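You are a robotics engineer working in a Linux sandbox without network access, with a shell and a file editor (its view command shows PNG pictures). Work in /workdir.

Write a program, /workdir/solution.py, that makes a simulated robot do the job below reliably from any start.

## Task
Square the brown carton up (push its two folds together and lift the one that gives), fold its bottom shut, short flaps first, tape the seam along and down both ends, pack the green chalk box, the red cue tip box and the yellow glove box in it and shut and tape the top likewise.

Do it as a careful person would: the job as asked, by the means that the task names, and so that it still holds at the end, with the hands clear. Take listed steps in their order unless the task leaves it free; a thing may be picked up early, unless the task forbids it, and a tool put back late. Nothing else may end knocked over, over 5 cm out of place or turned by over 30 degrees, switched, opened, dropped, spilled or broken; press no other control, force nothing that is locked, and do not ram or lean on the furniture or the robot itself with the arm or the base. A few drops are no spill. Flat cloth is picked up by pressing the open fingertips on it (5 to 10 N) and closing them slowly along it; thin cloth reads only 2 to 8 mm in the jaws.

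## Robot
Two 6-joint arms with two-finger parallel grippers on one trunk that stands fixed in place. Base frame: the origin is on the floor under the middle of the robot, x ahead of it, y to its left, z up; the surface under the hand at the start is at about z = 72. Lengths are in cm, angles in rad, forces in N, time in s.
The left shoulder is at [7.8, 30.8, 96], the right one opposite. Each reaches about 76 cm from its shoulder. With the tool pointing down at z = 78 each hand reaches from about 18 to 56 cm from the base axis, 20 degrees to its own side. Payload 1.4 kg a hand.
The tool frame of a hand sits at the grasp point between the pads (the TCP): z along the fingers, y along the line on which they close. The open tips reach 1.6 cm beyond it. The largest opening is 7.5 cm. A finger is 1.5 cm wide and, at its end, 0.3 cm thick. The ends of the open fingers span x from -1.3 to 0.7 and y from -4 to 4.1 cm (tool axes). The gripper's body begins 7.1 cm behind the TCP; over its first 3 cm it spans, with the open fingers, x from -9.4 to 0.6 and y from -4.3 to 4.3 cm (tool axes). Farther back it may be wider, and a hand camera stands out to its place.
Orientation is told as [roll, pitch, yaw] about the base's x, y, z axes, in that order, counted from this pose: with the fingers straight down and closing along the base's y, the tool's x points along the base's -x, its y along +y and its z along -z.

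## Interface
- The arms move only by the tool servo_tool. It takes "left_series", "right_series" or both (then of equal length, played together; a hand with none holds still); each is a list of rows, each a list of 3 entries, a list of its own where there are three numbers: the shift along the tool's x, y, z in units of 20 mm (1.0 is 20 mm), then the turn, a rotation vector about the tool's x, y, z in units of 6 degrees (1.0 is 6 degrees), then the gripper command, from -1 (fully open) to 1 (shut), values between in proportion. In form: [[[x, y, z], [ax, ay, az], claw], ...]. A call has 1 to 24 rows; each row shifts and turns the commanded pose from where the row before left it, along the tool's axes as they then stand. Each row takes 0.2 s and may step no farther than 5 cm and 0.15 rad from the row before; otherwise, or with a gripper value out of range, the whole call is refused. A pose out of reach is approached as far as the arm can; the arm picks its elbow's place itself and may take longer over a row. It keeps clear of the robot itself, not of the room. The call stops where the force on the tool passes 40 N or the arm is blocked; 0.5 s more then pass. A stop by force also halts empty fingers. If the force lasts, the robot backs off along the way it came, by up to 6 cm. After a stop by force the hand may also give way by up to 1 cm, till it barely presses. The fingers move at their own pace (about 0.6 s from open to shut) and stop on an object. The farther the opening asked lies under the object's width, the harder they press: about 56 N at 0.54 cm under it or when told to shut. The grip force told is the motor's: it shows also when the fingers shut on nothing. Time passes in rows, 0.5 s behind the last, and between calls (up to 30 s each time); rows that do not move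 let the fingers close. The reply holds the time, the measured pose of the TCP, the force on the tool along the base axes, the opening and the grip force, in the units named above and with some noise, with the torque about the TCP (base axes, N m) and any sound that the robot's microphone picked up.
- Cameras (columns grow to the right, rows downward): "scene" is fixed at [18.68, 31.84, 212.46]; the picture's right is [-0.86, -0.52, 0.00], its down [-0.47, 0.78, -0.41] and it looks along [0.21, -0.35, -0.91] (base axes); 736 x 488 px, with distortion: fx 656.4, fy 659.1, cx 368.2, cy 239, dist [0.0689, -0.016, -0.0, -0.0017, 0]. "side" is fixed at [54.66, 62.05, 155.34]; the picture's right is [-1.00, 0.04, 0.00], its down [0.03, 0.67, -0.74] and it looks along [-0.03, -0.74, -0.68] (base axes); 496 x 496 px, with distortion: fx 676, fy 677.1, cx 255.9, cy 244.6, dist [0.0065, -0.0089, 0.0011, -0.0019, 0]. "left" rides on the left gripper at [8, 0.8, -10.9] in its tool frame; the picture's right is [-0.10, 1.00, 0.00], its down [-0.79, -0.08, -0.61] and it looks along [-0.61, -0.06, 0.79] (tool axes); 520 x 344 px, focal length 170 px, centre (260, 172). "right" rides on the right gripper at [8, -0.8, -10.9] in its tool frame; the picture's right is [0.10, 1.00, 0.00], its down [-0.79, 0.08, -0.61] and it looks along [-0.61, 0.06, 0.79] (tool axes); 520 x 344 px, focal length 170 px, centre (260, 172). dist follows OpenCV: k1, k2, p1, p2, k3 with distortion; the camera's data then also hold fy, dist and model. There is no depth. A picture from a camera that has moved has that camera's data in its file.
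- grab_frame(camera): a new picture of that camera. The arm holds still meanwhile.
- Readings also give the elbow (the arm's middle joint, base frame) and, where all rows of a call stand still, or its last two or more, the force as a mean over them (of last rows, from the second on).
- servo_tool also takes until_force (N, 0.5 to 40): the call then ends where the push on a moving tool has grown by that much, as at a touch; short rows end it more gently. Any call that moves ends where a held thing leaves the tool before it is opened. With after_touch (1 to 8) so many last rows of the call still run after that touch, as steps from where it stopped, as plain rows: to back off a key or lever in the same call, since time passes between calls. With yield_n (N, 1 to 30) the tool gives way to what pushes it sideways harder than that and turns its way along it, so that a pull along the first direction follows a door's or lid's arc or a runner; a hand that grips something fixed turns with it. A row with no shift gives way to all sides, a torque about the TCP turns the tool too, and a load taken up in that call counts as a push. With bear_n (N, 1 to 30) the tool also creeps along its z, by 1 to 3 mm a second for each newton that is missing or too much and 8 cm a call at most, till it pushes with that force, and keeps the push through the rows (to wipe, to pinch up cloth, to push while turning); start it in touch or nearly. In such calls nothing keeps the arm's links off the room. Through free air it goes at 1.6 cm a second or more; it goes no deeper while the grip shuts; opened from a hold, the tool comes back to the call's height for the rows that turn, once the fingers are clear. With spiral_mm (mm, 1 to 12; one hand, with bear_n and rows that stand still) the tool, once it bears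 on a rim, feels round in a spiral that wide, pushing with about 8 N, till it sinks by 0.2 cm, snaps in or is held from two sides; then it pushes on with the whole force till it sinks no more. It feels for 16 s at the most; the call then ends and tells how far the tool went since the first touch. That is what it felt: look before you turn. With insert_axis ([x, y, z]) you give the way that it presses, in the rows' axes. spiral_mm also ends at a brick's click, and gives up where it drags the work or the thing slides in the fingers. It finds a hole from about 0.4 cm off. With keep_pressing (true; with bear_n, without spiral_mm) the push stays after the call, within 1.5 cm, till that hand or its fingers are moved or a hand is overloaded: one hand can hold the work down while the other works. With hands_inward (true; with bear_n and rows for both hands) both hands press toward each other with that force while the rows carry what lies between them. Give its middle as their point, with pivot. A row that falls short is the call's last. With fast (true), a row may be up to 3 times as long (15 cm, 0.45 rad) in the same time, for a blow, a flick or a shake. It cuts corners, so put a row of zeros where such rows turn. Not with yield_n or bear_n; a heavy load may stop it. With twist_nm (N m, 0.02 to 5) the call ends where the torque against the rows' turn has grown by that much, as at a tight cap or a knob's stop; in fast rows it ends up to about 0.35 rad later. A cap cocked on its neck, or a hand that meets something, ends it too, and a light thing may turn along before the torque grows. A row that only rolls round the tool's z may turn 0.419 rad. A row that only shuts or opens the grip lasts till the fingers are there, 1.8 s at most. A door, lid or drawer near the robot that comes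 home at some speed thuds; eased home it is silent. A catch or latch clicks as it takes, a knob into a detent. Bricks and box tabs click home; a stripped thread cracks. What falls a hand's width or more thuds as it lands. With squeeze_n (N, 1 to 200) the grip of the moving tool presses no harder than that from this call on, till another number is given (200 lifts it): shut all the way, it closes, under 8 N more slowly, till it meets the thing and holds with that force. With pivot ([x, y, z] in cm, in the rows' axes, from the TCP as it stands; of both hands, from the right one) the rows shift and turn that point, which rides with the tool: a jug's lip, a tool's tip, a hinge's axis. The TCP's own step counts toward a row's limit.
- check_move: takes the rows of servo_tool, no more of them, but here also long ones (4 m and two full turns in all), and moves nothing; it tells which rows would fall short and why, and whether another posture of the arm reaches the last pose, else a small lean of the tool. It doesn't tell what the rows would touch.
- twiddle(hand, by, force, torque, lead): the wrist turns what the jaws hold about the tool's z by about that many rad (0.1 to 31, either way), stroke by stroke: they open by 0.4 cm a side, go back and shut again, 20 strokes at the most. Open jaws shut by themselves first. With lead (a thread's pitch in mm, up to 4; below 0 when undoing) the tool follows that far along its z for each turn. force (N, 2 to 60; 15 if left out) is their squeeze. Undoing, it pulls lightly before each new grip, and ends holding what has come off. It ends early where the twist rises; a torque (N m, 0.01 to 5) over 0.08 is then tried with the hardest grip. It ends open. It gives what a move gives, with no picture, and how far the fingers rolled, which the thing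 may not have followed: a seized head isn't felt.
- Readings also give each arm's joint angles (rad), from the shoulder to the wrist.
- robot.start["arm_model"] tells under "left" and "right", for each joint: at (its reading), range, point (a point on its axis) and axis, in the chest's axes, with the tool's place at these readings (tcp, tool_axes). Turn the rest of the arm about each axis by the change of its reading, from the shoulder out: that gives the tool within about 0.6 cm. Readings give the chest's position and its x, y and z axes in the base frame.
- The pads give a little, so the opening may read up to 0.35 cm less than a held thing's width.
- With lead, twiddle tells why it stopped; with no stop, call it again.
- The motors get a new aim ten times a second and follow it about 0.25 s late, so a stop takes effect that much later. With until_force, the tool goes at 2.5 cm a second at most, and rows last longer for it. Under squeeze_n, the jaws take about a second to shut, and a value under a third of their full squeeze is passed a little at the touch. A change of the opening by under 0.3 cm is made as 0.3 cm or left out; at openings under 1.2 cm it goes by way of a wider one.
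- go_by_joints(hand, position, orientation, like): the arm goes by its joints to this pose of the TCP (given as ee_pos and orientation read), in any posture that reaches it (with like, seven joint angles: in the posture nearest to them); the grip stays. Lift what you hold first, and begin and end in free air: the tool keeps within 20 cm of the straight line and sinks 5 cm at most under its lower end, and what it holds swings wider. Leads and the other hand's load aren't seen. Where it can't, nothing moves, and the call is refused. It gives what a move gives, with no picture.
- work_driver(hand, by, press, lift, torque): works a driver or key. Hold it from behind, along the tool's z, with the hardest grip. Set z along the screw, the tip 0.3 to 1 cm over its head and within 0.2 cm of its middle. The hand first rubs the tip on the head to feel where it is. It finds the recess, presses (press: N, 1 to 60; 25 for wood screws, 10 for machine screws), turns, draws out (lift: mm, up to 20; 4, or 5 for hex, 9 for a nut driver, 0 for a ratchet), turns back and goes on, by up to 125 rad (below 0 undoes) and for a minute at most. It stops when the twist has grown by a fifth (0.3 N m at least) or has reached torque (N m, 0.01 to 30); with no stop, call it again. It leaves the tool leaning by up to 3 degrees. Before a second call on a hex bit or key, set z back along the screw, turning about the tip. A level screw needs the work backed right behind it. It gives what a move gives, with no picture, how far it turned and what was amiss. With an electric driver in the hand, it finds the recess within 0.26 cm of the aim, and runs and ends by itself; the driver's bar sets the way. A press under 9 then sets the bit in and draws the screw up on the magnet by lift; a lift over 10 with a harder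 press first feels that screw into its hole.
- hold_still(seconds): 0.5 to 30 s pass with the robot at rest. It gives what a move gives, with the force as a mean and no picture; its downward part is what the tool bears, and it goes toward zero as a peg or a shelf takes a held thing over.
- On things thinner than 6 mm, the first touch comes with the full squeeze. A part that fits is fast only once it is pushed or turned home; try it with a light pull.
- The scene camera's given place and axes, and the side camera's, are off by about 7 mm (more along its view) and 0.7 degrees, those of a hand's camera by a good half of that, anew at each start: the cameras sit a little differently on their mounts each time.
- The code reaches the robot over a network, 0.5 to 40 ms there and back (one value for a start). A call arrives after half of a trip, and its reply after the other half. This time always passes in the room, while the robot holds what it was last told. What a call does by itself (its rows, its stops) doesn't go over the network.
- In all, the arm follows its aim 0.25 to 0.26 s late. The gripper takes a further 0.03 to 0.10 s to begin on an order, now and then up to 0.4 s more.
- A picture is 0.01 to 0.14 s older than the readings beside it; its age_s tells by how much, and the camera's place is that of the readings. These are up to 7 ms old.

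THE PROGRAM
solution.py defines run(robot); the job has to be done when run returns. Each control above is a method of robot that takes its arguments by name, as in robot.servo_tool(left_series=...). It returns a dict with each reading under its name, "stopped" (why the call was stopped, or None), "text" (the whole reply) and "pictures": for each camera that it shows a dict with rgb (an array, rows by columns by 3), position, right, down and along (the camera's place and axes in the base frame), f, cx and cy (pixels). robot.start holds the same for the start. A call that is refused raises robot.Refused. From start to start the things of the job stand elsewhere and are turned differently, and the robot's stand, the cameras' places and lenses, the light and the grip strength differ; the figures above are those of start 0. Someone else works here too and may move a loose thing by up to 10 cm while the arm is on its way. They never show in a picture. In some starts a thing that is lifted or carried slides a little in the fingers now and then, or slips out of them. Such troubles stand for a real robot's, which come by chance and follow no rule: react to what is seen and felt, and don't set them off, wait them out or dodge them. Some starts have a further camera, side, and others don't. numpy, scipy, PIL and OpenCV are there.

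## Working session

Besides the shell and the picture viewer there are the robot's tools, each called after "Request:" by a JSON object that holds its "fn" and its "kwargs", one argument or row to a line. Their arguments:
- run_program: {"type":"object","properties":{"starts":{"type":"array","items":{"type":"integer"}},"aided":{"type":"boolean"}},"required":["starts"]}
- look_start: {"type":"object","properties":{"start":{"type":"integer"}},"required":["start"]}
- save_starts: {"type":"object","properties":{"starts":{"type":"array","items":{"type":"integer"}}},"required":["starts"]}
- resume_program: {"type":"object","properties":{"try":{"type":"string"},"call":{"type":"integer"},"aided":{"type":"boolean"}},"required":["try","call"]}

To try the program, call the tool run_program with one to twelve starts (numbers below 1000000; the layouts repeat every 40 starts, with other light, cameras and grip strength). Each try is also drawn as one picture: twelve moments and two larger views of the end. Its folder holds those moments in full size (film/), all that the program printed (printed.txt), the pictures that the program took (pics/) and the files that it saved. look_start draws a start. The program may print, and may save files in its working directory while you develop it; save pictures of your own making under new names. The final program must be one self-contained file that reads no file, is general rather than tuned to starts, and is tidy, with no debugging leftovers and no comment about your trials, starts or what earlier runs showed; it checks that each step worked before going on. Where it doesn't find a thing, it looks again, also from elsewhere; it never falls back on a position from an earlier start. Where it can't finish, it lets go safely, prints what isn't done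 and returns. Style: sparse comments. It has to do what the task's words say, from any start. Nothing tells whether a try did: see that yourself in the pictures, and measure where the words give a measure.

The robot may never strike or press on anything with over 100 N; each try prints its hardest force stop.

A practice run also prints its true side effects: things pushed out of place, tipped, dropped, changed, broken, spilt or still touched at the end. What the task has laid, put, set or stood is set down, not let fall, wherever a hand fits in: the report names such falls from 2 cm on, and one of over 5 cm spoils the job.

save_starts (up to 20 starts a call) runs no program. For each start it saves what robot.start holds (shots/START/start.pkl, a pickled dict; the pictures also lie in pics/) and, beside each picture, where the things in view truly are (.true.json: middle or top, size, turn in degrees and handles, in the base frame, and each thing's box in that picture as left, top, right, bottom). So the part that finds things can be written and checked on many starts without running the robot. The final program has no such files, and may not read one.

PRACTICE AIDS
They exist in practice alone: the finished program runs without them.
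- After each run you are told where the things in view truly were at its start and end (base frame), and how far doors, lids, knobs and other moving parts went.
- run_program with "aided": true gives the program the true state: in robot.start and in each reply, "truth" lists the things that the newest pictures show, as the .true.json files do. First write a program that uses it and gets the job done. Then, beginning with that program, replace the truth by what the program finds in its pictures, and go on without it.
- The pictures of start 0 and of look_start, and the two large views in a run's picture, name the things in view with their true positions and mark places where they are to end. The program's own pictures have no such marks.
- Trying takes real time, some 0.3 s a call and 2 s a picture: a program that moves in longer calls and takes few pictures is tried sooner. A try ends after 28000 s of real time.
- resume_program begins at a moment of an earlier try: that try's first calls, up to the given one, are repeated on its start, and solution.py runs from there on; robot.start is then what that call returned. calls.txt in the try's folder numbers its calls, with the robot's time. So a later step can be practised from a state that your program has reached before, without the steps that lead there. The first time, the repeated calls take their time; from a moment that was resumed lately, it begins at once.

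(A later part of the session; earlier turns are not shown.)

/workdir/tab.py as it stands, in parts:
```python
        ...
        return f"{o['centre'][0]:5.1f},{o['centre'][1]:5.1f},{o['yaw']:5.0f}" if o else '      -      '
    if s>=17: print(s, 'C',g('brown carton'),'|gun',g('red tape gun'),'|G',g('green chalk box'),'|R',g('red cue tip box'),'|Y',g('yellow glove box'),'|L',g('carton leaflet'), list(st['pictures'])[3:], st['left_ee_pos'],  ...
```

View /workdir/v/a.png

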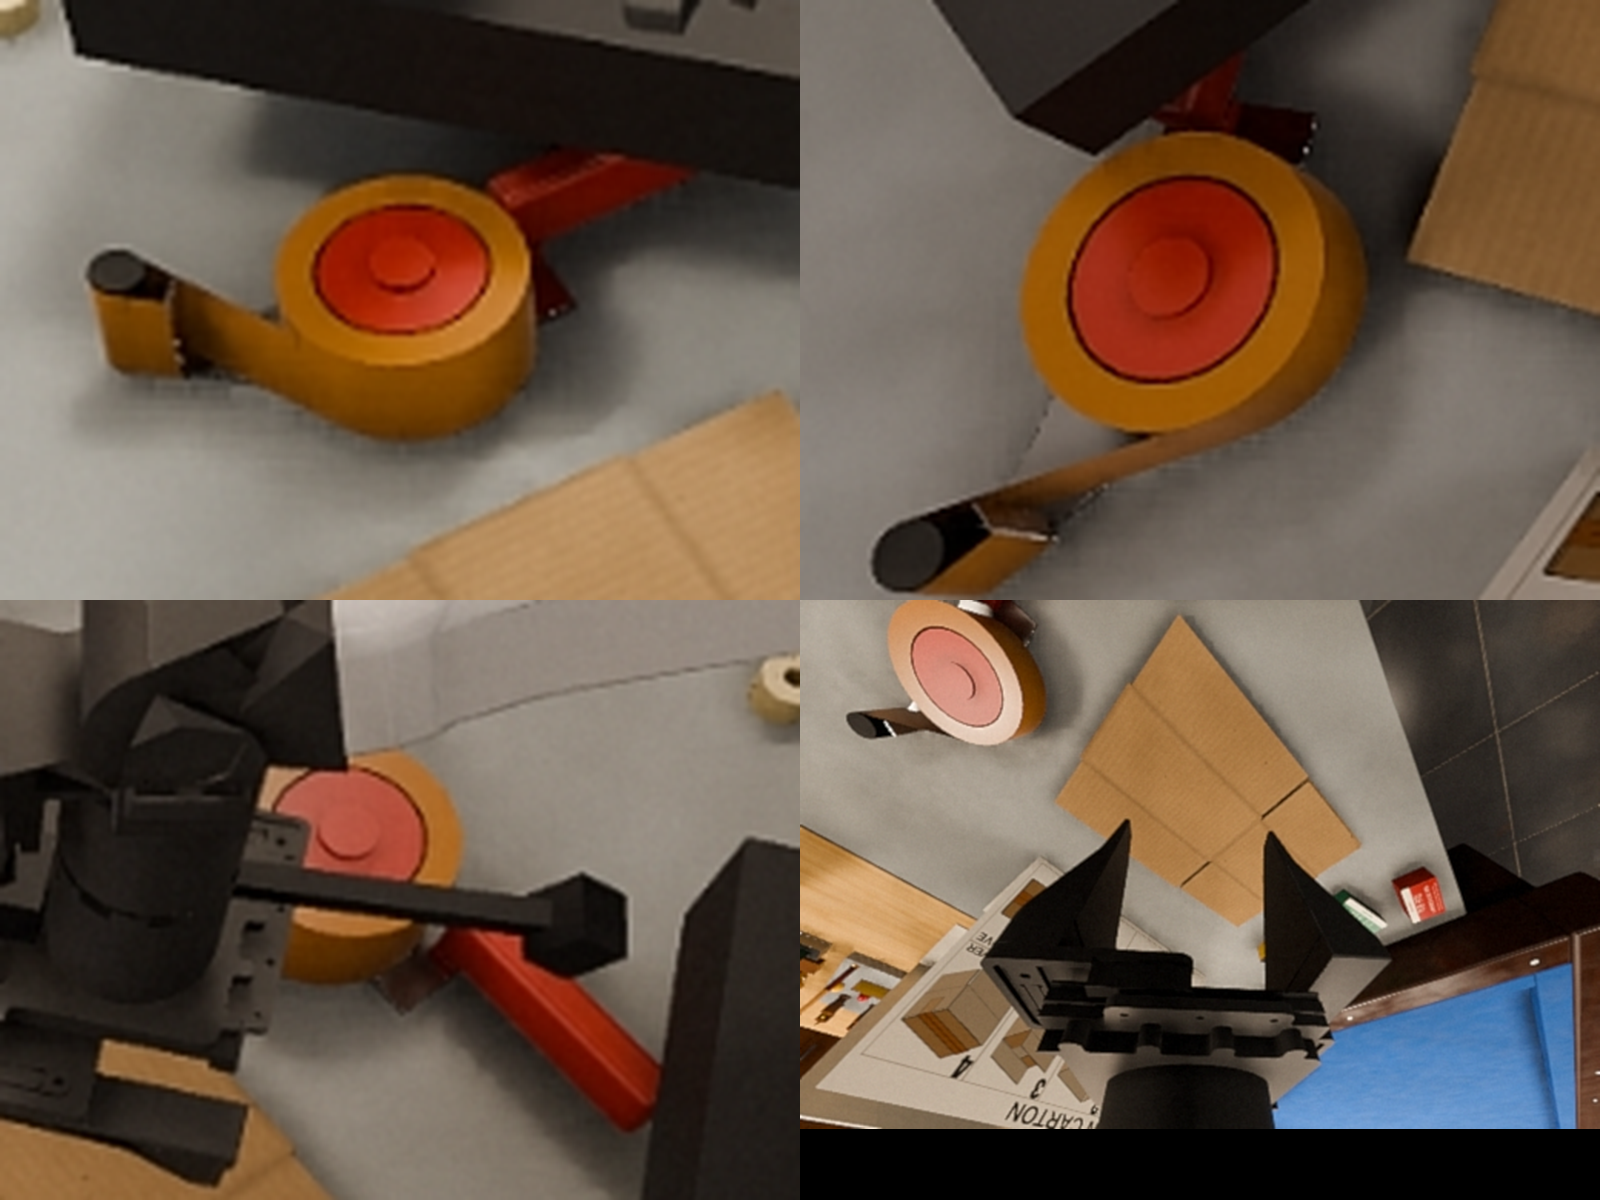

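```bash
cd /workdir; mkdir -p dev; cat > dev/util.py <<'E'
import json,pickle,glob,numpy as np,cv2
def load(s):
    st=pickle.load(open(f'/workdir/shots/{s}/start.pkl','rb'))
    T={}
    for f in glob.glob(f'/workdir/shots/{s}/pics/*.true.json'):
        for o in json.load(open(f))['things']: T[o['name']]=o
    return st,T
def project(c,P):
    P=np.asarray(P,float)-np.asarray(c['position'])
    x,y,z=P@np.asarray(c['right']),P@np.asarray(c['down']),P@np.asarray(c['along'])
    z=np.where(z>0.1,z,np.nan)
    x=x/z;y=y/z
    if 'dist' in c:
        k1,k2,p1,p2,k3=c['dist'];r=x*x+y*y
        k=1+r*(k1+r*(k2+r*k3))
        x,y=x*k+2*p1*x*y+p2*(r+2*x*x),y*k+p1*(r+2*y*y)+2*p2*x*y
    return np.stack([c['f']*x+c['cx'],c.get('fy',c['f'])*y+c['cy']],-1)
def topdown(c,z=72,x0=-10,x1=90,y0=-70,y1=45,s=4):
    X,Y=np.meshgrid(np.arange(x1,x0,-1/s),np.arange(y1,y0,-1/s),indexing='ij')
    uv=np.nan_to_num(project(c,np.stack([X,Y,X*0+z],-1)),nan=-9).astype(np.float32)
    return cv2.remap(c['rgb'],uv[...,0],uv[...,1],cv2.INTER_LINEAR)
E
python3 - <<'E'
import sys; sys.path.insert(0,'/workdir/dev')
from util import *
ims=[]
for s in [0,2,5,7,9,12,14,15,24,28,34,39]:
    st,T=load(s)
    im=topdown(st['pictures']['scene']).copy()
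    for x in range(0,90,10): cv2.line(im,(0,(90-x)*4),(460,(90-x)*4),(255,255,0) if x==0 else (90,140,140),1)
    for y in range(-70,45,10): cv2.line(im,((45-y)*4,0),((45-y)*4,400),(255,255,0) if y==0 else (90,140,140),1)
    cv2.putText(im,str(s),(5,25),0,1,(255,0,255),2)
    h=T['red tape gun']['handles'][0]; cv2.circle(im,(int((45-h[1])*4),int((90-h[0])*4)),4,(0,255,0),-1)
    for y in (30,-30): cv2.circle(im,(int((45-y)*4),int((90-6)*4)),6,(0,255,255),1)
    ims.append(im)
W=np.vstack([np.hstack(ims[i:i+4]) for i in (0,4,8)])
cv2.imwrite('/workdir/v/a.jpg',W[...,::-1])
print([s for s in range(40) if 'side' not in load(s)[0]['pictures']])
E
```

```text
[]
```

View /workdir/v/a.jpg

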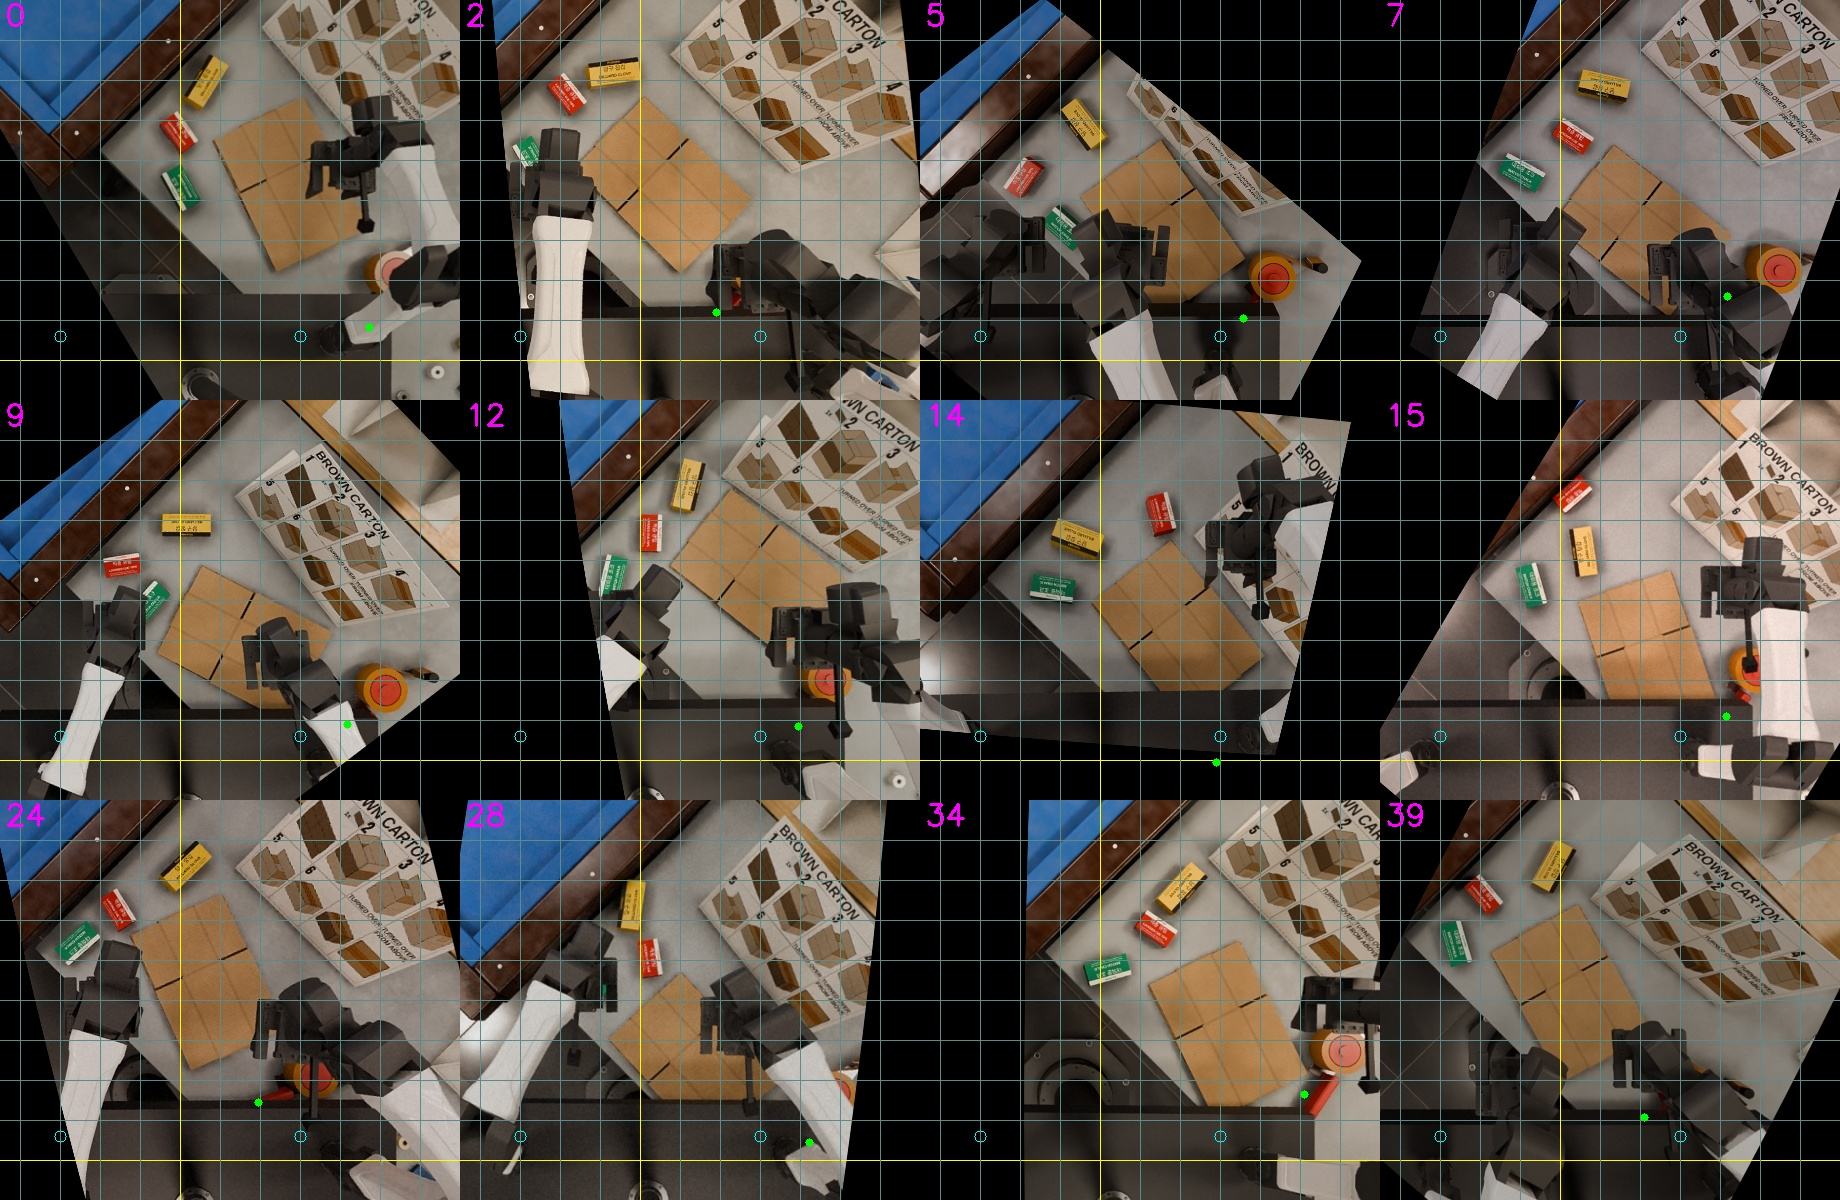

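```bash
cd /workdir; python3 - <<'E'
import sys; sys.path.insert(0,'/workdir/dev')
from util import *
from scipy.spatial.transform import Rotation as Rot
np.set_printoptions(precision=3,suppress=True)
for s in (0,5):
  st,T=load(s)
  for side in ('left','right'):
    m=st['arm_model'][side]
    q=np.array(m['at']);P=np.array(m['point']);A=np.array(m['axis'])
    ref=np.array([0,0,0,np.pi/2,0,np.pi/2,0])
    tcp=np.array(m['tcp']);R=np.array(m['tool_axes']).T
    for j in range(7):
        if j==2: continue
        r=Rot.from_rotvec(A[j]/np.linalg.norm(A[j])*(ref[j]-q[j])).as_matrix()
        for k in range(j+1,7):
            P[k]=P[j]+r@(P[k]-P[j]);A[k]=r@A[k]
        tcp=P[j]+r@(tcp-P[j]);R=r@R
    print(side);print(np.hstack([P,A]));print(tcp);print(R)
E
MUJOCO_GL=osmesa python3 -c "
import mujoco; print(mujoco.__version__)
m=mujoco.MjModel.from_xml_string('<mujoco/>')
r=mujoco.Renderer(m)" 2>&1 | tail -2
```

```text
left
[[ 6.    30.    -4.09   0.     0.    -1.   ]
 [ 7.997 30.004  0.    -0.     1.     0.   ]
 [ 7.997 30.004  0.     0.     0.     0.   ]
 [ 8.002 29.995 26.404 -0.     1.    -0.   ]
 [32.503 29.996 32.402 -0.     1.    -0.   ]
 [39.907 30.007 36.347  0.    -0.     1.   ]
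 [43.435 29.999 32.398 -1.     0.     0.   ]]
[56.537 29.998 28.002]
[[-0.  0.  1.]
 [-0.  1. -0.]
 [-1. -0. -0.]]
right
[[  6.    -30.     -4.09    0.      0.      1.   ]
 [  7.997 -30.      0.     -0.      1.      0.   ]
 [  7.997 -30.      0.      0.      0.      0.   ]
 [  7.998 -30.002  26.398  -0.      1.      0.   ]
 [ 32.502 -29.994  32.401  -0.      1.      0.   ]
 [ 39.899 -30.001  36.351  -0.     -0.     -1.   ]
 [ 43.432 -29.995  32.397   1.      0.     -0.   ]]
[ 56.531 -30.002  27.993]
[[-0. -0.  1.]
 [ 0.  1.  0.]
 [-1.  0. -0.]]
left
[[ 6.    30.    -4.09   0.     0.    -1.   ]
 [ 8.    29.995 -0.     0.     1.     0.   ]
 [ 8.    29.995 -0.     0.     0.     0.   ]
 [ 8.    29.995 26.399  0.     1.     0.   ]
 [32.498 29.999 32.399  0.     1.     0.   ]
 [39.905 30.003 36.351  0.    -0.     1.   ]
 [43.429 30.005 32.4   -1.    -0.     0.   ]]
[56.533 30.004 27.993]
[[-0.  0.  1.]
 [-0.  1.  0.]
 [-1. -0. -0.]]
right
[[  6.    -30.     -4.09    0.      0.      1.   ]
 [  7.998 -29.997   0.     -0.      1.      0.   ]
 [  7.998 -29.997   0.      0.      0.      0.   ]
 [  7.997 -29.997  26.395  -0.      1.     -0.   ]
 [ 32.502 -29.993  32.401  -0.      1.     -0.   ]
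 [ 39.899 -30.001  36.351   0.      0.     -1.   ]
 [ 43.433 -29.998  32.4     1.      0.      0.   ]]
[ 56.528 -29.996  28.004]
[[ 0.  0.  1.]
 [-0.  1.  0.]
 [-1. -0.  0.]]
                                        ^^^^^^^^^^^^^^^^
AttributeError: 'NoneType' object has no attribute 'glGetError'
```

```bash
cd /workdir; cat > dev/kin.py <<'E'
import numpy as np
from scipy.spatial.transform import Rotation as Rot
A=np.array
def rx(a): c,s=np.cos(a),np.sin(a); return A([[1,0,0],[0,c,-s],[0,s,c]])
def ry(a): c,s=np.cos(a),np.sin(a); return A([[c,0,s],[0,1,0],[-s,0,c]])
def rz(a): c,s=np.cos(a),np.sin(a); return A([[c,-s,0],[s,c,0],[0,0,1]])
DOWN=np.diag([-1.,1,-1]); AHEAD=A([[0,0,1.],[0,1,0],[-1,0,0]])
LO=A([-2.583,-1.536,0.035,-1.536,0.035,-2.059]); HI=A([3.019,2.059,3.054,1.536,3.107,2.059])
SG={'left':-1,'right':1}
FORE=np.hypot(24.5,6); BEND=np.arctan2(6,24.5)
def fk(side,q,links=False):
    g=SG[side]; B=rz(g*q[0]); sh=A([6,-30*g,96.])+B@[2,0,0]
    el=sh+B@ry(q[1])@[0,0,26.4]
    wr=el+B@ry(q[1]+q[2]-np.pi/2)@[24.5,0,6]
    M=B@ry(q[1]+q[2]-np.pi/2+q[3]); W=wr+M@[7.4,0,0]
    R=M@rz(-g*(q[4]-np.pi/2))@rx(g*q[5])@AHEAD
    p=W+R@[4.4,0,16.63]
    return (p,R,sh,el,wr,W) if links else (p,R)
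def ik(side,p,R):
    g=SG[side]; W=p-R@[4.4,0,16.63]-[6,-30*g,96]
    a=np.arctan2(W[1],W[0]); N=rz(-a)@R@AHEAD.T
    yaw=np.arcsin(np.clip(N[1,0],-1,1)); phi=np.arctan2(-N[2,0],N[0,0]); roll=np.arctan2(-N[1,2],N[1,1])
    if phi<-2: phi+=2*np.pi
    r=np.hypot(W[0],W[1])-2-7.4*np.cos(phi); h=W[2]+7.4*np.sin(phi)
    d=np.hypot(r,h); over=d-(26.4+FORE)
    c=np.clip((d*d-26.4**2-FORE**2)/(2*26.4*FORE),-1,1); e=np.arccos(c)
    q2=np.arctan2(r,h)-np.arctan2(FORE*np.sin(e),26.4+FORE*np.cos(e)); q4=e+BEND
    q=A([g*a,q2,q4,phi-q2-q4+np.pi/2,np.pi/2-g*yaw,g*roll])
    return q,min(np.min(q-LO),np.min(HI-q),-over/5)
def ori(o): return rz(o[2])@ry(o[1])@rx(o[0])@DOWN
def rpy(R): return Rot.from_matrix(R@DOWN).as_euler('xyz')
def rv(R): return Rot.from_matrix(R).as_rotvec()
def rm(v): return Rot.from_rotvec(v).as_matrix()
def unit(v): v=np.asarray(v,float); return v/np.linalg.norm(v)
def frame(z,x=None,y=None):
    z=unit(z)
    if x is not None:
        y=unit(np.cross(z,x)); return np.column_stack([np.cross(y,z),y,z])
    x=unit(np.cross(y,z)); return np.column_stack([x,np.cross(z,x),z])
E
cat > dev/lib.py <<'E'
import numpy as np, cv2, pickle
from kin import *
np.set_printoptions(precision=2,suppress=True,linewidth=160)
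D=np.pi/180
class Bot:
    def __init__(s,robot):
        s.r=robot; s.last=robot.start; s.n=0
        s.cmd={h:s.pose(h) for h in ('left','right')}
        s.claw={h:(1-2*s.last[h+'_opening']/7.5 if s.last[h+'_grip_force']<3 else 1.0) for h in s.cmd}
        s.truth={}; s.note(s.last)
    def note(s,r):
        t=r.get('truth')
        if t:
            for o in (t['things'] if isinstance(t,dict) else t): s.truth[o['name']]=o
    def pose(s,h): return A(s.last[h+'_ee_pos'],float),ori(s.last[h+'_orientation'])
    def q(s,h): return np.delete(s.last[h+'_joint angles'],2)
    def rows(s,h,path):
        p,R=s.cmd[h]; out=[]
        for p1,R1,c in path:
            out.append([(R.T@(p1-p)/2).tolist(),(rv(R.T@R1)/(6*D)).tolist(),float(np.clip(c,-1,1))]); p,R=p1,R1
        return out
    def play(s,paths,**kw):
        n=len(next(iter(paths.values())))
        for i in range(0,n,24):
            r=s.r.servo_tool(**{h+'_series':s.rows(h,P[i:i+24]) for h,P in paths.items()},**kw)
            s.last=r; s.note(r)
            for h,P in paths.items():
                p,R,c=P[i:i+24][-1]; s.cmd[h]=(p,R); s.claw[h]=c
            if r['stopped']:
                print('STOP',r['stopped'])
                for h in paths: s.cmd[h]=s.pose(h)
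                break
        return r
    def go(s,left=None,right=None,step=3,turn=0.12,n=1,**kw):
        G={h:g for h,g in (('left',left),('right',right)) if g is not None}; T={}
        for h,g in G.items():
            g=list(g)+[None]*(3-len(g))
            p=s.cmd[h][0] if g[0] is None else A(g[0],float); R=s.cmd[h][1] if g[1] is None else g[1]
            c=s.claw[h] if g[2] is None else 1-2*g[2]/7.5
            T[h]=(p,R,c); m=ik(h,p,R)
            if m[1]<0: print('UNREACHABLE',h,p,m)
            n=max(n,int(np.ceil(np.linalg.norm(p-s.cmd[h][0])/step)),int(np.ceil(np.linalg.norm(rv(s.cmd[h][1].T@R))/turn)))
        return s.play({h:[(s.cmd[h][0]+(p-s.cmd[h][0])*k/n,s.cmd[h][1]@rm(rv(s.cmd[h][1].T@R)*k/n),c) for k in range(1,n+1)] for h,(p,R,c) in T.items()},**kw)
    def goq(s,left=None,right=None,**kw):
        G={h:g for h,g in (('left',left),('right',right)) if g is not None}; n=1; Q={}
        for h,g in G.items():
            q0=ik(h,*s.cmd[h])[0]; q1,m=ik(h,A(g[0],float),g[1])
            if m<0: print('UNREACHABLE',h,g[0],q1,m)
            Q[h]=(q0,q1,s.claw[h] if len(g)<3 else 1-2*g[2]/7.5)
            P=[fk(h,q0+(q1-q0)*k/40) for k in range(41)]
            n=max(n,int(np.ceil(40*max(max(np.linalg.norm(a[0]-b[0])/4,np.linalg.norm(rv(a[1].T@b[1]))/0.13) for a,b in zip(P,P[1:])))))
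        return s.play({h:[(*fk(h,q0+(q1-q0)*k/n),c) for k in range(1,n+1)] for h,(q0,q1,c) in Q.items()},**kw)
    def show(s,tag='',hands=('left','right')):
        for h in hands:
            p,R=s.pose(h)
            print(f"{tag} t={s.last['t']} {h} at {p} err {p-s.cmd[h][0]} rot {rv(R@s.cmd[h][1].T)/D} F {s.last[h+'_force']} open {s.last[h+'_opening']} grip {s.last[h+'_grip_force']}")
    def grab(s,cam,name=None):
        r=s.r.grab_frame(camera=cam); s.note(r); s.last={**s.last,**r}; pic=r['pictures'][cam]
        if name:
            pickle.dump({'pic':dict(pic),'read':{k:v for k,v in s.last.items() if k!='pictures'},'truth':dict(s.truth)},open(f'{name}_{cam}.pkl','wb'))
        return pic
    def angles(s):
        return ' '.join(f"{k[13:].replace(' flap','')}={o['now']:.0f}" for k,o in sorted(s.truth.items()) if 'now' in o and k.startswith('brown'))
E
cat > solution.py <<'E'
import sys,os,time
sys.path.insert(0,'/workdir/dev')
from lib import *
def run(robot):
    print(os.getcwd(), [a for a in dir(robot) if not a.startswith('_')])
    b=Bot(robot); print(list(robot.start))
    for h in ('left','right'): print(b.q(h), ik(h,*b.pose(h)))
    for i in range(3):
        t=time.time(); r=b.go(right=[],n=2); b.show('still'); print(time.time()-t)
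    print(list(r), list(r['pictures'])); print(r['text'])
    b.go(right=[[35,-40,90]]); b.show('m')
    for i in range(2): b.go(right=[],n=2); b.show('still')
    h=A(b.truth['red tape gun']['centre']); print(h)
    b.goq(right=[[27,-47,90],rz(-0.5)@DOWN]); b.show('m')
    b.grab('right','g1'); b.grab('scene','g1'); r=b.r.grab_frame(camera='side'); print(list(r)); print(r['text'])
    b.goq(right=[[24,-46,86],rz(-0.7)@ry(0.4)@DOWN]); b.show('m')
    b.grab('right','g2')
    b.goq(right=[[30,-40,84],rz(-1.2)@ry(0.1)@DOWN]); b.show('m')
    b.grab('right','g3')
    b.goq(right=[[34,-53,82],rz(-0.7)@ry(0.5)@DOWN]); b.show('m')
    b.grab('right','g4');b.grab('side','g4')
E
```

```text
(no output)
```

Request:
{"fn": "run_program", "kwargs": {
  "starts": [10],
  "aided": true
}}

```text
start 10: the program ran to its end; ended at 13 s after 17 calls; force stops 0; side effects: none; picture: runs/003_start10/film.png
truly, at the start (base frame, cm): brown carton middle [50.4, -13.1, 72.2], turned -128.0 degrees; green chalk box middle [60.7, 7.2, 73.4], turned 60.0 degrees; brown carton inside top [46.8, -10.4, 79.8], turned -128.0 degrees; red cue tip box middle [54.9, 15.9, 73.5], turned -138.0 degrees; yellow glove box middle [68.1, -2.9, 73.7], turned 166.0 degrees; brown carton back bottom flap middle [34.1, -19.4, 73.1], turned to 0.0 degrees (shut 90.0, open 0.0); brown carton back wall middle [41.1, -24.9, 73.1], turned to 178.0 degrees (shut 90.0, open 0.0); brown carton right bottom flap middle [32.2, -22.4, 72.4], turned to -0.0 degrees (shut 90.0, open 0.0); brown carton back top flap middle [48.1, -30.4, 73.1], turned to 0.0 degrees (shut 90.0, open 0.0); brown carton front bottom flap middle [43.4, -7.6, 72.2], turned to 0.0 degrees (shut 90.0, open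 0.0); brown carton left bottom flap middle [45.8, -5.1, 72.8], turned to 0.0 degrees (shut 90.0, open 0.0); brown carton left wall middle [52.5, -10.4, 72.8], turned to 2.0 degrees (shut 90.0, open 0.0); red tape gun middle [28.0, -43.5, 74.9], turned -37.0 degrees; brown carton front top flap middle [57.3, -18.6, 72.2], turned to 0.0 degrees (shut 90.0, open 0.0); brown carton left top flap middle [59.2, -15.6, 72.8], turned to 0.0 degrees (shut 90.0, open 0.0); carton leaflet middle [75.8, -37.8, 85.3], turned -136.0 degrees
truly, at the end (base frame, cm): brown carton middle [50.4, -13.1, 72.2], turned -128.0 degrees; green chalk box middle [60.7, 7.2, 73.4], turned 60.0 degrees; brown carton inside top [46.8, -10.4, 79.8], turned -128.0 degrees; red cue tip box middle [54.9, 15.9, 73.5], turned -138.0 degrees; yellow glove box middle [68.1, -2.9, 73.7], turned 166.0 degrees; red tape gun middle [28.0, -43.5, 74.9], turned -37.0 degrees; brown carton right top flap middle [45.6, -32.9, 72.4], turned to -0.0 degrees (shut 90.0, open 0.0); brown carton right wall middle [38.9, -27.7, 72.4], turned to 2.0 degrees (shut 90.0, open 0.0); brown carton back top flap middle [48.1, -30.4, 73.1], turned to 0.0 degrees (shut 90.0, open 0.0); brown carton back wall middle [41.1, -24.9, 73.1], turned to 178.0 degrees (shut 90.0, open 0.0); brown carton left bottom flap middle [45.8, -5.1, 72.8], turned to 0.0 degrees (shut 90.0, open 0.0); brown carton front bottom flap middle [43.4, -7.6, 72.2], turned to 0.0 degrees (shut 90.0, open 0.0); cracked collar middle [11.0, -61.9, 72.9], turned -135.0 degrees; brown carton right bottom flap middle [32.2, -22.4, 72.4], turned to -0.0 degrees (shut 90.0, open 0.0); brown carton back bottom flap middle [34.1, -19.4, 73.1], turned to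 0.0 degrees (shut 90.0, open 0.0); brown carton left wall middle [52.5, -10.4, 72.8], turned to 2.0 degrees (shut 90.0, open 0.0)
truly, parts that move: brown carton back bottom flap turns from 90 (shut) to 0 (open) degrees: 0 at the start, 0 to 0 on the way, 0 at the end; brown carton back wall turns from 90 (shut) to 0 (open) degrees: 178 at the start, 178 to 178 on the way, 178 at the end; brown carton right bottom flap turns from 90 (shut) to 0 (open) degrees: -0 at the start, -0 to -0 on the way, -0 at the end; brown carton back top flap turns from 90 (shut) to 0 (open) degrees: 0 at the start, 0 to 0 on the way, 0 at the end; brown carton front bottom flap turns from 90 (shut) to 0 (open) degrees: 0 at the start, 0 to 0 on the way, 0 at the end; brown carton left bottom flap turns from 90 (shut) to 0 (open) degrees: 0 at the start, 0 to 0 on the way, 0 at the end; brown carton left wall turns from 90 (shut) to 0 (open) degrees: 2 at the start, 2 to 2 on the way, 2 at the end; brown carton front top flap turns from 90 (shut) to 0 (open) degrees: 0 at the start, 0 to 0 on the way, 0 at the end
 0.3
left_joint angles: [0.599, 0.374, 0.0, 1.574, 1.189, 1.569, 0.581]
left_elbow: [15.6, 23.49, 120.6]
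right_ee_pos: [36.32, -21.77, 94.99]
right_orientation: [0.014, -0.004, 0.007]
right_force: [-1.0, -0.3, -0.2]
right_mean force: [-0.08, -0.21, -0.38]
right_moment: [0.01, -0.03, -0.01]
right_opening: 7.5
right_grip_force: 0.0
right_joint angles: [0.229, 0.323, 0.0, 1.567, 1.244, 1.557, 0.222]
right_elbow: [16.09, -27.59, 121.01]
right joints allow a turn about the tool's z of: [1.92, -2.269]
chest position: [0.0, 0.0, 96.0]
chest axes: [[1.0, 0.0, 0.0], [0.0, 1.0, 0.0], [0.0, 0.0, 1.0]]
m t=4.7 left at [31.89  9.36 93.09] err [-0.01 -0.01  0.  ] rot [-0.   -0.11 -0.11] F [0.3, 0.2, 0.1] open 7.5 grip 0.1
m t=4.7 right at [ 34.78 -39.88  90.92] err [-0.22  0.12  0.92] rot [-0.69 -0.51 -1.38] F [-2.4, 1.6, 3.2] open 7.5 grip 0.0
still t=5.6 left at [31.89  9.36 93.09] err [-0.01 -0.01  0.  ] rot [-0.   -0.11 -0.11] F [0.0, -0.6, -0.4] open 7.5 grip 0.1
still t=5.6 right at [ 34.82 -39.98  90.85] err [-0.18  0.02  0.85] rot [-0.69 -0.46 -0.52] F [-1.8, 0.7, 1.9] open 7.5 grip 0.1
still t=6.5 left at [31.89  9.36 93.09] err [-0.01 -0.01  0.  ] rot [-0.   -0.11 -0.11] F [-0.6, 0.1, 1.1] open 7.5 grip 0.0
still t=6.5 right at [ 34.82 -39.98  90.84] err [-0.18  0.02  0.84] rot [-0.69 -0.46 -0.52] F [-1.4, 0.6, 1.4] open 7.5 grip 0.0
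[ 28.  -43.5  74.9]
m t=7.9 left at [31.89  9.36 93.09] err [-0.01 -0.01  0.  ] rot [-0.   -0.11 -0.11] F [-0.7, 0.2, 0.5] open 7.5 grip 0.0
m t=7.9 right at [ 26.97 -46.88  89.71] err [-0.03  0.12 -0.29] rot [0.95 1.18 1.37] F [4.4, -4.4, 1.5] open 7.5 grip 0.0
['stopped', 'text', 'taken', 'truth', 'pictures']
taken
m t=9.2 left at [31.89  9.36 93.09] err [-0.01 -0.01  0.  ] rot [-0.   -0.11 -0.11] F [0.4, 0.0, -0.2] open 7.5 grip 0.0
m t=9.2 right at [ 24.09 -45.98  85.62] err [ 0.09  0.02 -0.38] rot [-0.74 -1.24  1.46] F [-4.5, 4.4, -1.4] open 7.5 grip 0.0
m t=10.8 left at [31.89  9.36 93.09] err [-0.01 -0.01  0.  ] rot [-0.   -0.11 -0.11] F [0.4, -0.3, 0.3] open 7.5 grip 0.1
m t=10.8 right at [ 29.09 -40.03  84.03] err [-0.91 -0.03  0.03] rot [0.76 2.22 2.26] F [3.6, -4.2, -0.4] open 7.5 grip 0.2
UNREACHABLE right [34, -53, 82] [-0.69  1.22  0.76  1.66  1.57  0.01] -0.12670215711200017
m t=12.5 left at [31.89  9.35 93.09] err [-0.01 -0.02  0.  ] rot [-0.   -0.11 -0.11] F [0.4, 0.6, 0.0] open 7.5 grip 0.0
m t=12.5 right at [ 35.56 -51.91  82.15] err [1.56 1.09 0.15] rot [-5.9  -4.93 -4.81] F [-9.0, 7.4, -0.7] open 7.5 grip 0.1
```

```bash
cd /workdir; ls -R runs/003_start10 | head -70; head -40 runs/003_start10/printed.txt; cat runs/003_start10/calls.txt
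```

```text
runs/003_start10:
calls.txt
film
film.png
g1_right.pkl
g1_scene.pkl
g2_right.pkl
g3_right.pkl
g4_right.pkl
g4_side.pkl
pics
printed.txt
solution.py

runs/003_start10/film:
00_0s.png
01_0s.png
02_6s.png
03_6s.png
04_6s.png
05_6s.png
06_8s.png
07_8s.png
08_8s.png
09_8s.png
10_13s.png
11_13s.png

runs/003_start10/pics:
000_left.json
000_left.png
000_right.json
000_right.png
000_scene.json
000_scene.png
000_side.json
000_side.png
009_right.json
009_right.png
010_scene.json
010_scene.png
011_side.json
011_side.png
013_right.json
013_right.png
015_right.json
015_right.png
017_right.json
017_right.png
018_side.json
018_side.png
/workdir/runs/003_start10 ['Refused', 'start']
['stopped', 'text', 't', 'left_ee_pos', 'left_orientation', 'left_force', 'left_moment', 'left_opening', 'left_grip_force', 'left_joint angles', 'left_elbow', 'right_ee_pos', 'right_orientation', 'right_force', 'right_moment', 'right_opening', 'right_grip_force', 'right_joint angles', 'right_elbow', 'chest position', 'chest axes', 'truth', 'pictures', 'arm_model']
[0.6  0.37 1.57 1.19 1.57 0.58] (array([0.6 , 0.37, 1.57, 1.19, 1.57, 0.58]), np.float64(0.34600561267902585))
[0.23 0.32 1.57 1.25 1.56 0.22] (array([0.23, 0.32, 1.57, 1.24, 1.56, 0.22]), np.float64(0.29182474898811384))
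still t=1.0 left at [31.89  9.36 93.09] err [-0.01 -0.01  0.  ] rot [-0.   -0.11 -0.11] F [0.4, -0.9, 0.3] open 7.5 grip 0.0
still t=1.0 right at [ 36.32 -21.77  94.99] err [ 0.01 -0.01  0.  ] rot [0. 0. 0.] F [0.3, -0.5, 0.0] open 7.5 grip 0.0
0.46381378173828125
still t=1.9 left at [31.89  9.36 93.09] err [-0.01 -0.01  0.  ] rot [-0.   -0.11 -0.11] F [-0.2, 0.8, -0.2] open 7.5 grip 0.0
still t=1.9 right at [ 36.32 -21.77  94.99] err [ 0.01 -0.01  0.  ] rot [0. 0. 0.] F [0.0, 0.0, 0.5] open 7.5 grip 0.0
0.4291563034057617
still t=2.8 left at [31.89  9.36 93.09] err [-0.01 -0.01  0.  ] rot [-0.   -0.11 -0.11] F [0.2, 0.1, -0.1] open 7.5 grip 0.3
still t=2.8 right at [ 36.32 -21.77  94.99] err [ 0.01 -0.01  0.  ] rot [0. 0. 0.] F [-1.0, -0.3, -0.2] open 7.5 grip 0.0
0.44606661796569824
['stopped', 'text', 't', 'left_ee_pos', 'left_orientation', 'left_force', 'left_mean force', 'left_moment', 'left_opening', 'left_grip_force', 'left_joint angles', 'left_elbow', 'right_ee_pos', 'right_orientation', 'right_force', 'right_mean force', 'right_moment', 'right_opening', 'right_grip_force', 'right_joint angles', 'right_elbow', "right joints allow a turn about the tool's z of", 'chest position', 'chest axes', 'truth', 'pictures'] []
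t: 2.8
left_ee_pos: [31.89, 9.36, 93.09]
left_orientation: [-0.003, -0.004, -0.018]
left_force: [0.2, 0.1, -0.1]
left_mean force: [-0.16, 0.11, 0.03]
left_moment: [-0.02, -0.01, -0.02]
left_opening: 7.5
left_grip_force: 0.3
left_joint angles: [0.599, 0.374, 0.0, 1.574, 1.189, 1.569, 0.581]
left_elbow: [15.6, 23.49, 120.6]
right_ee_pos: [36.32, -21.77, 94.99]
right_orientation: [0.014, -0.004, 0.007]
right_force: [-1.0, -0.3, -0.2]
right_mean force: [-0.08, -0.21, -0.38]
right_moment: [0.01, -0.03, -0.01]
right_opening: 7.5
right_grip_force: 0.0
right_joint angles: [0.229, 0.323, 0.0, 1.567, 1.244, 1.557, 0.222]
right_elbow: [16.09, -27.59, 121.01]
right joints allow a turn about the tool's z of: [1.92, -2.269]
chest position: [0.0, 0.0, 96.0]
chest axes: [[1.0, 0.0, 0.0], [0.0, 1.0, 0.0], [0.0, 0.0, 1.0]]
m t=4.7 left at [31.89  9.36 93.09] err [-0.01 -0.01  0.  ] rot [-0.   -0.11 -0.11] F [0.3, 0.2, 0.1] open 7.5 grip 0.1
m t=4.7 right at [ 34.78 -39.88  90.92] err [-0.22  0.12  0.92] rot [-0.69 -0.51 -1.38] F [-2.4, 1.6, 3.2] open 7.5 grip 0.0
still t=5.6 left at [31.89  9.36 93.09] err [-0.01 -0.01  0.  ] rot [-0.   -0.11 -0.11] F [0.0, -0.6, -0.4] open 7.5 grip 0.1
still t=5.6 right at [ 34.82 -39.98  90.85] err [-0.18  0.02  0.85] rot [-0.69 -0.46 -0.52] F [-1.8, 0.7, 1.9] open 7.5 grip 0.1
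1 1.0 s servo_tool
2 1.9 s servo_tool
3 2.8 s servo_tool
4 4.7 s servo_tool
5 5.6 s servo_tool
6 6.5 s servo_tool
7 7.9 s servo_tool
8 7.9 s grab_frame
9 7.9 s grab_frame
10 7.9 s grab_frame
11 9.2 s servo_tool
12 9.2 s grab_frame
13 10.8 s servo_tool
14 10.8 s grab_frame
15 12.5 s servo_tool
16 12.5 s grab_frame
17 12.5 s grab_frame
```

View /workdir/runs/003_start10/film.png

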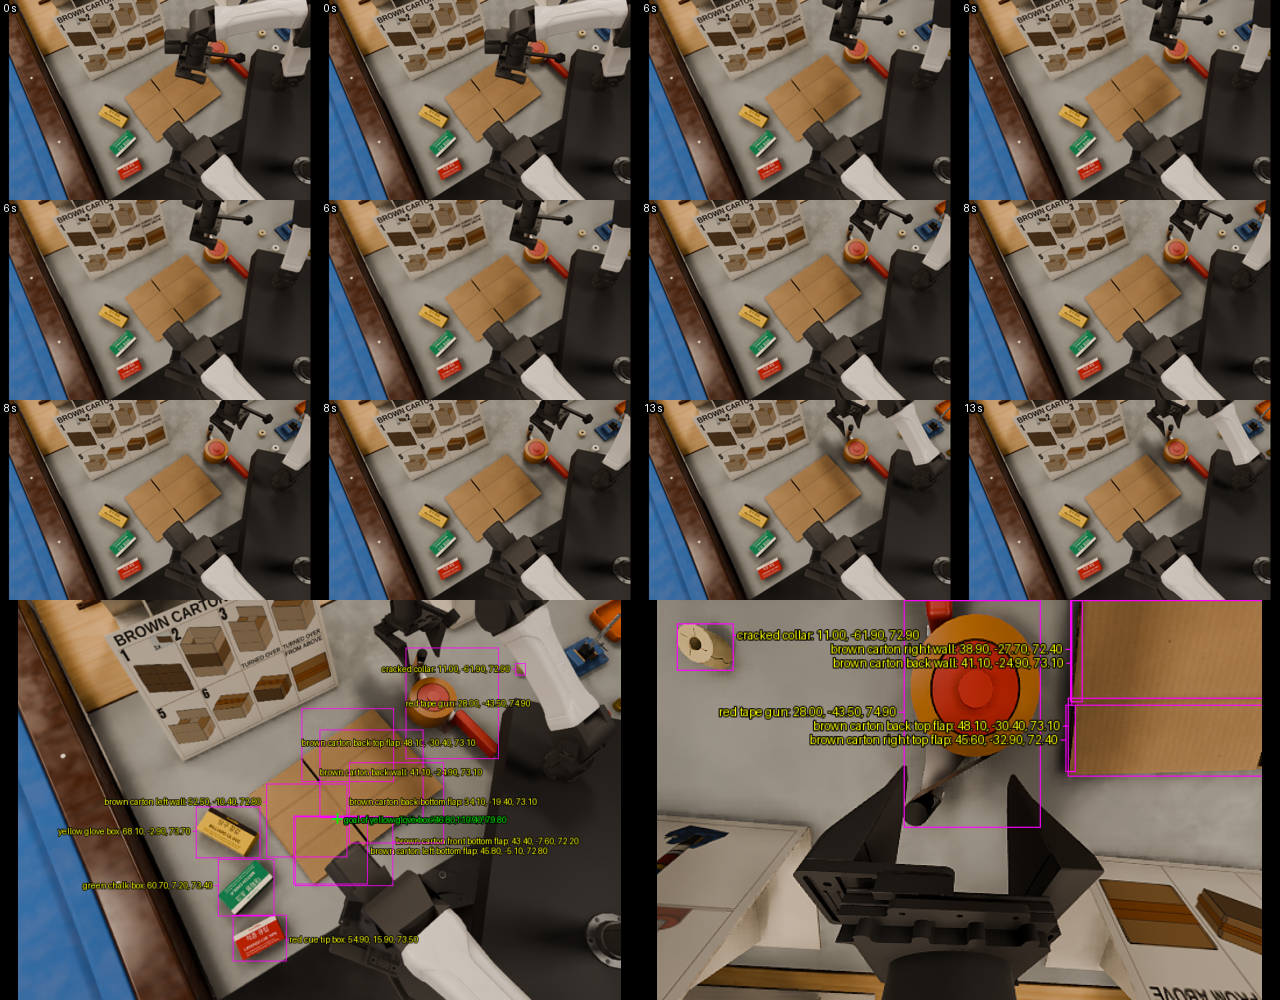

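```bash
cd /workdir; cat > dev/mont.py <<'E'
#!/usr/bin/env python3
"""mont.py cols scale file[:x0,y0,x1,y1] ... -> v/a.jpg"""
import sys,pickle,os,numpy as np,cv2
cols=int(sys.argv[1]); wid=int(sys.argv[2]); ims=[]
for a in sys.argv[3:]:
    f,*c=a.split(':')
    im=pickle.load(open(f,'rb'))['pic']['rgb'][...,::-1] if f.endswith('pkl') else cv2.imread(f)
    if c: x0,y0,x1,y1=map(int,c[0].split(',')); im=im[y0:y1,x0:x1]
    k=wid/im.shape[1]; im=cv2.resize(np.ascontiguousarray(im),None,fx=k,fy=k,interpolation=cv2.INTER_CUBIC if k>1 else cv2.INTER_AREA)
    g=float(os.environ.get('G',1)); im=(255*(im/255.)**g).astype(np.uint8)
    cv2.putText(im,os.path.basename(f)[:-4],(3,14),0,0.5,(255,255,0),1); ims.append(im)
rows=[]
for i in range(0,len(ims),cols):
    r=ims[i:i+cols]; H=max(m.shape[0] for m in r); W=np.zeros((H,wid*cols,3),np.uint8)
    for j,m in enumerate(r): W[:m.shape[0],j*wid:j*wid+m.shape[1]]=m[:,:wid]
    rows.append(W)
cv2.imwrite('/workdir/v/a.jpg',np.vstack(rows),[1,90])
E
chmod +x dev/mont.py; cd runs/003_start10; G=0.7 ../../dev/mont.py 2 800 g1_right.pkl:100,0,400,220 g2_right.pkl:100,0,400,220 g3_right.pkl:100,0,400,220 g4_right.pkl:130,0,430,220
```

```text
(no output)
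```

View /workdir/v/a.jpg

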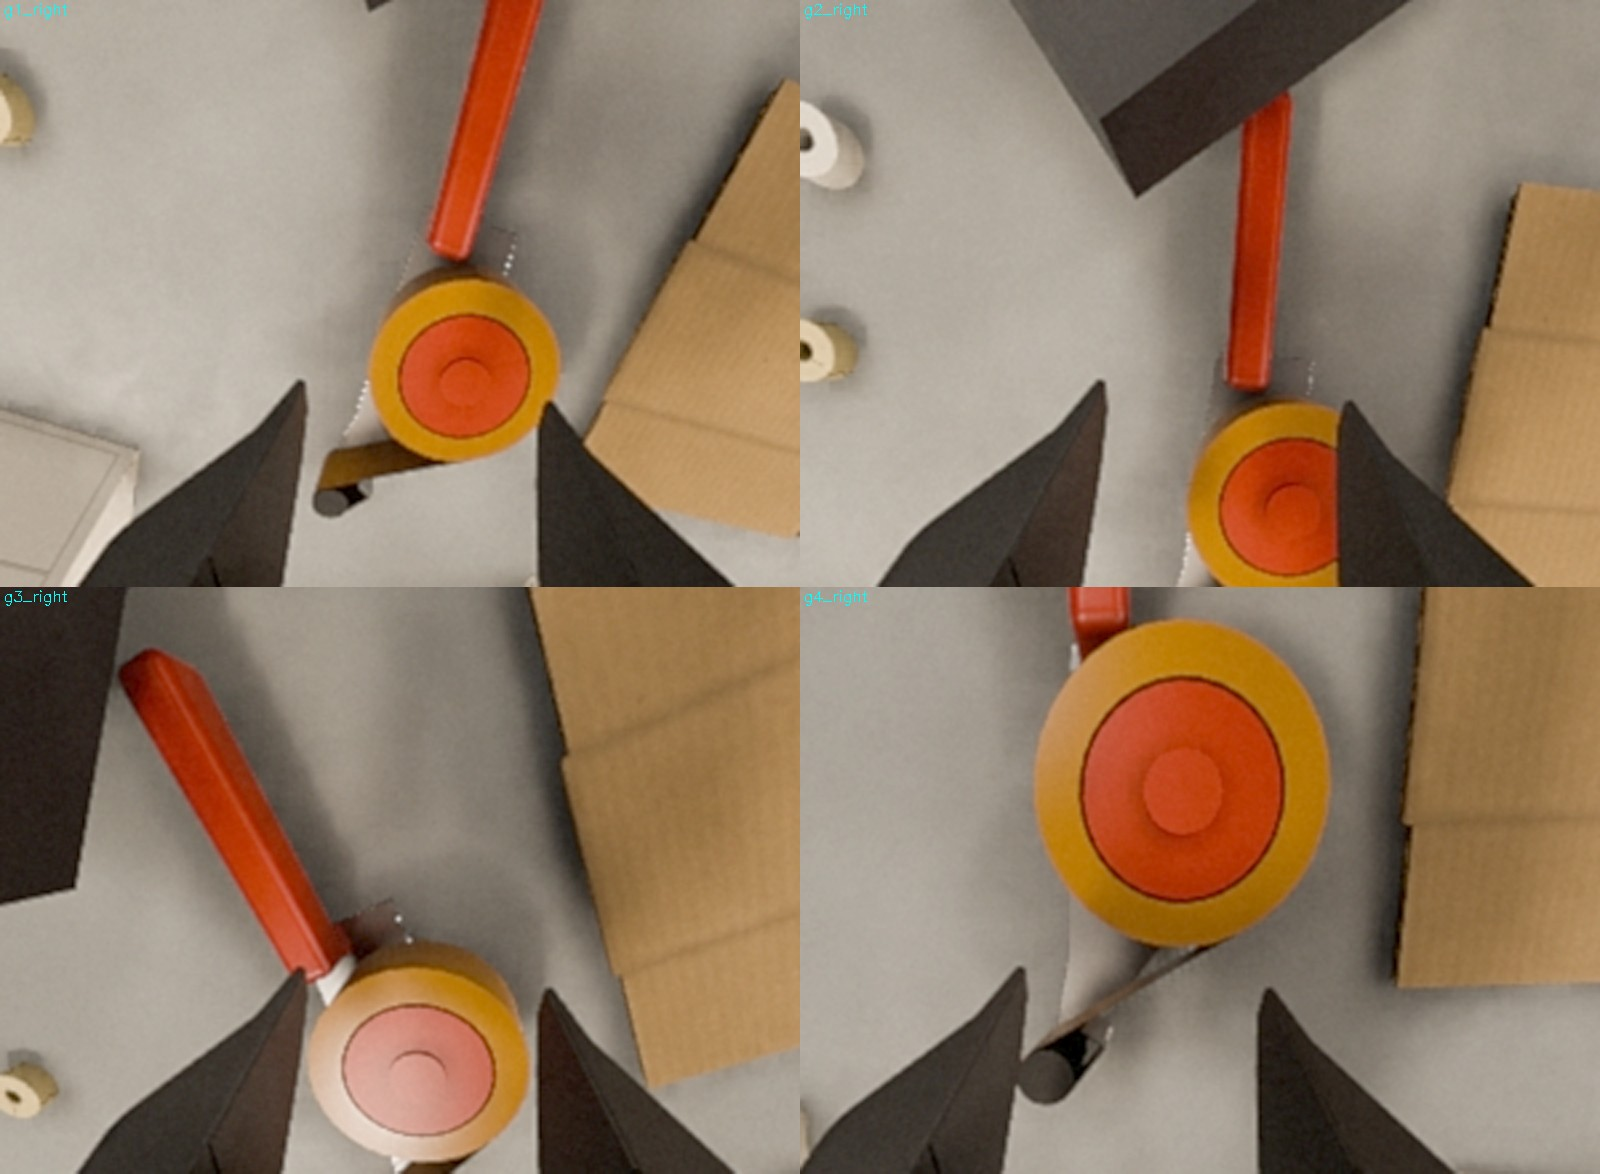

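```bash
cd /workdir; python3 - <<'E'
import sys; sys.path.insert(0,'/workdir/dev')
from util import *
from kin import *
ims=[]
for f,z in (('g1_right',77.6),('g3_right',76.4),('g4_right',77.6),('g4_right',72.2),('g4_side',77.6),('g1_scene',76.4)):
    d=pickle.load(open(f'runs/003_start10/{f}.pkl','rb')); c=d['pic']; g=d['truth']['red tape gun']
    s=22
    X,Y=np.meshgrid(np.arange(-18,18,1/s),np.arange(9,-9,-1/s))
    P=np.stack([X,Y,X*0],-1)@rz(np.radians(g['yaw'])).T+[g['centre'][0],g['centre'][1],z]
    uv=np.nan_to_num(project(c,P),nan=-9).astype(np.float32)
    im=cv2.remap(c['rgb'],uv[...,0],uv[...,1],cv2.INTER_CUBIC)
    im=(255*(im/255.)**0.7).astype(np.uint8)
    for x in range(-18,18,2):
        for y in range(-8,9,2): cv2.circle(im,((x+18)*s,(9-y)*s),2 if x%10==0 or y==0 else 1,(0,255,255),-1)
    ims.append(im)
print(g, rz(-np.radians(g['yaw']))@(A(g['handles'][0])-g['centre']))
cv2.imwrite('v/a.jpg',np.vstack([np.hstack(ims[i:i+2]) for i in (0,2,4)])[...,::-1])
E
```

```text
{'name': 'red tape gun', 'centre': [28.0, -43.5, 74.9], 'size': [30.7, 12.5, 5.8], 'yaw': -37.0, 'tilt': 0, 'foot_top_z': [72.0, 77.8], 'handles': [[19.5, -39.2, 74.9]]} [-9.37620643 -1.681295    0.        ]
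```

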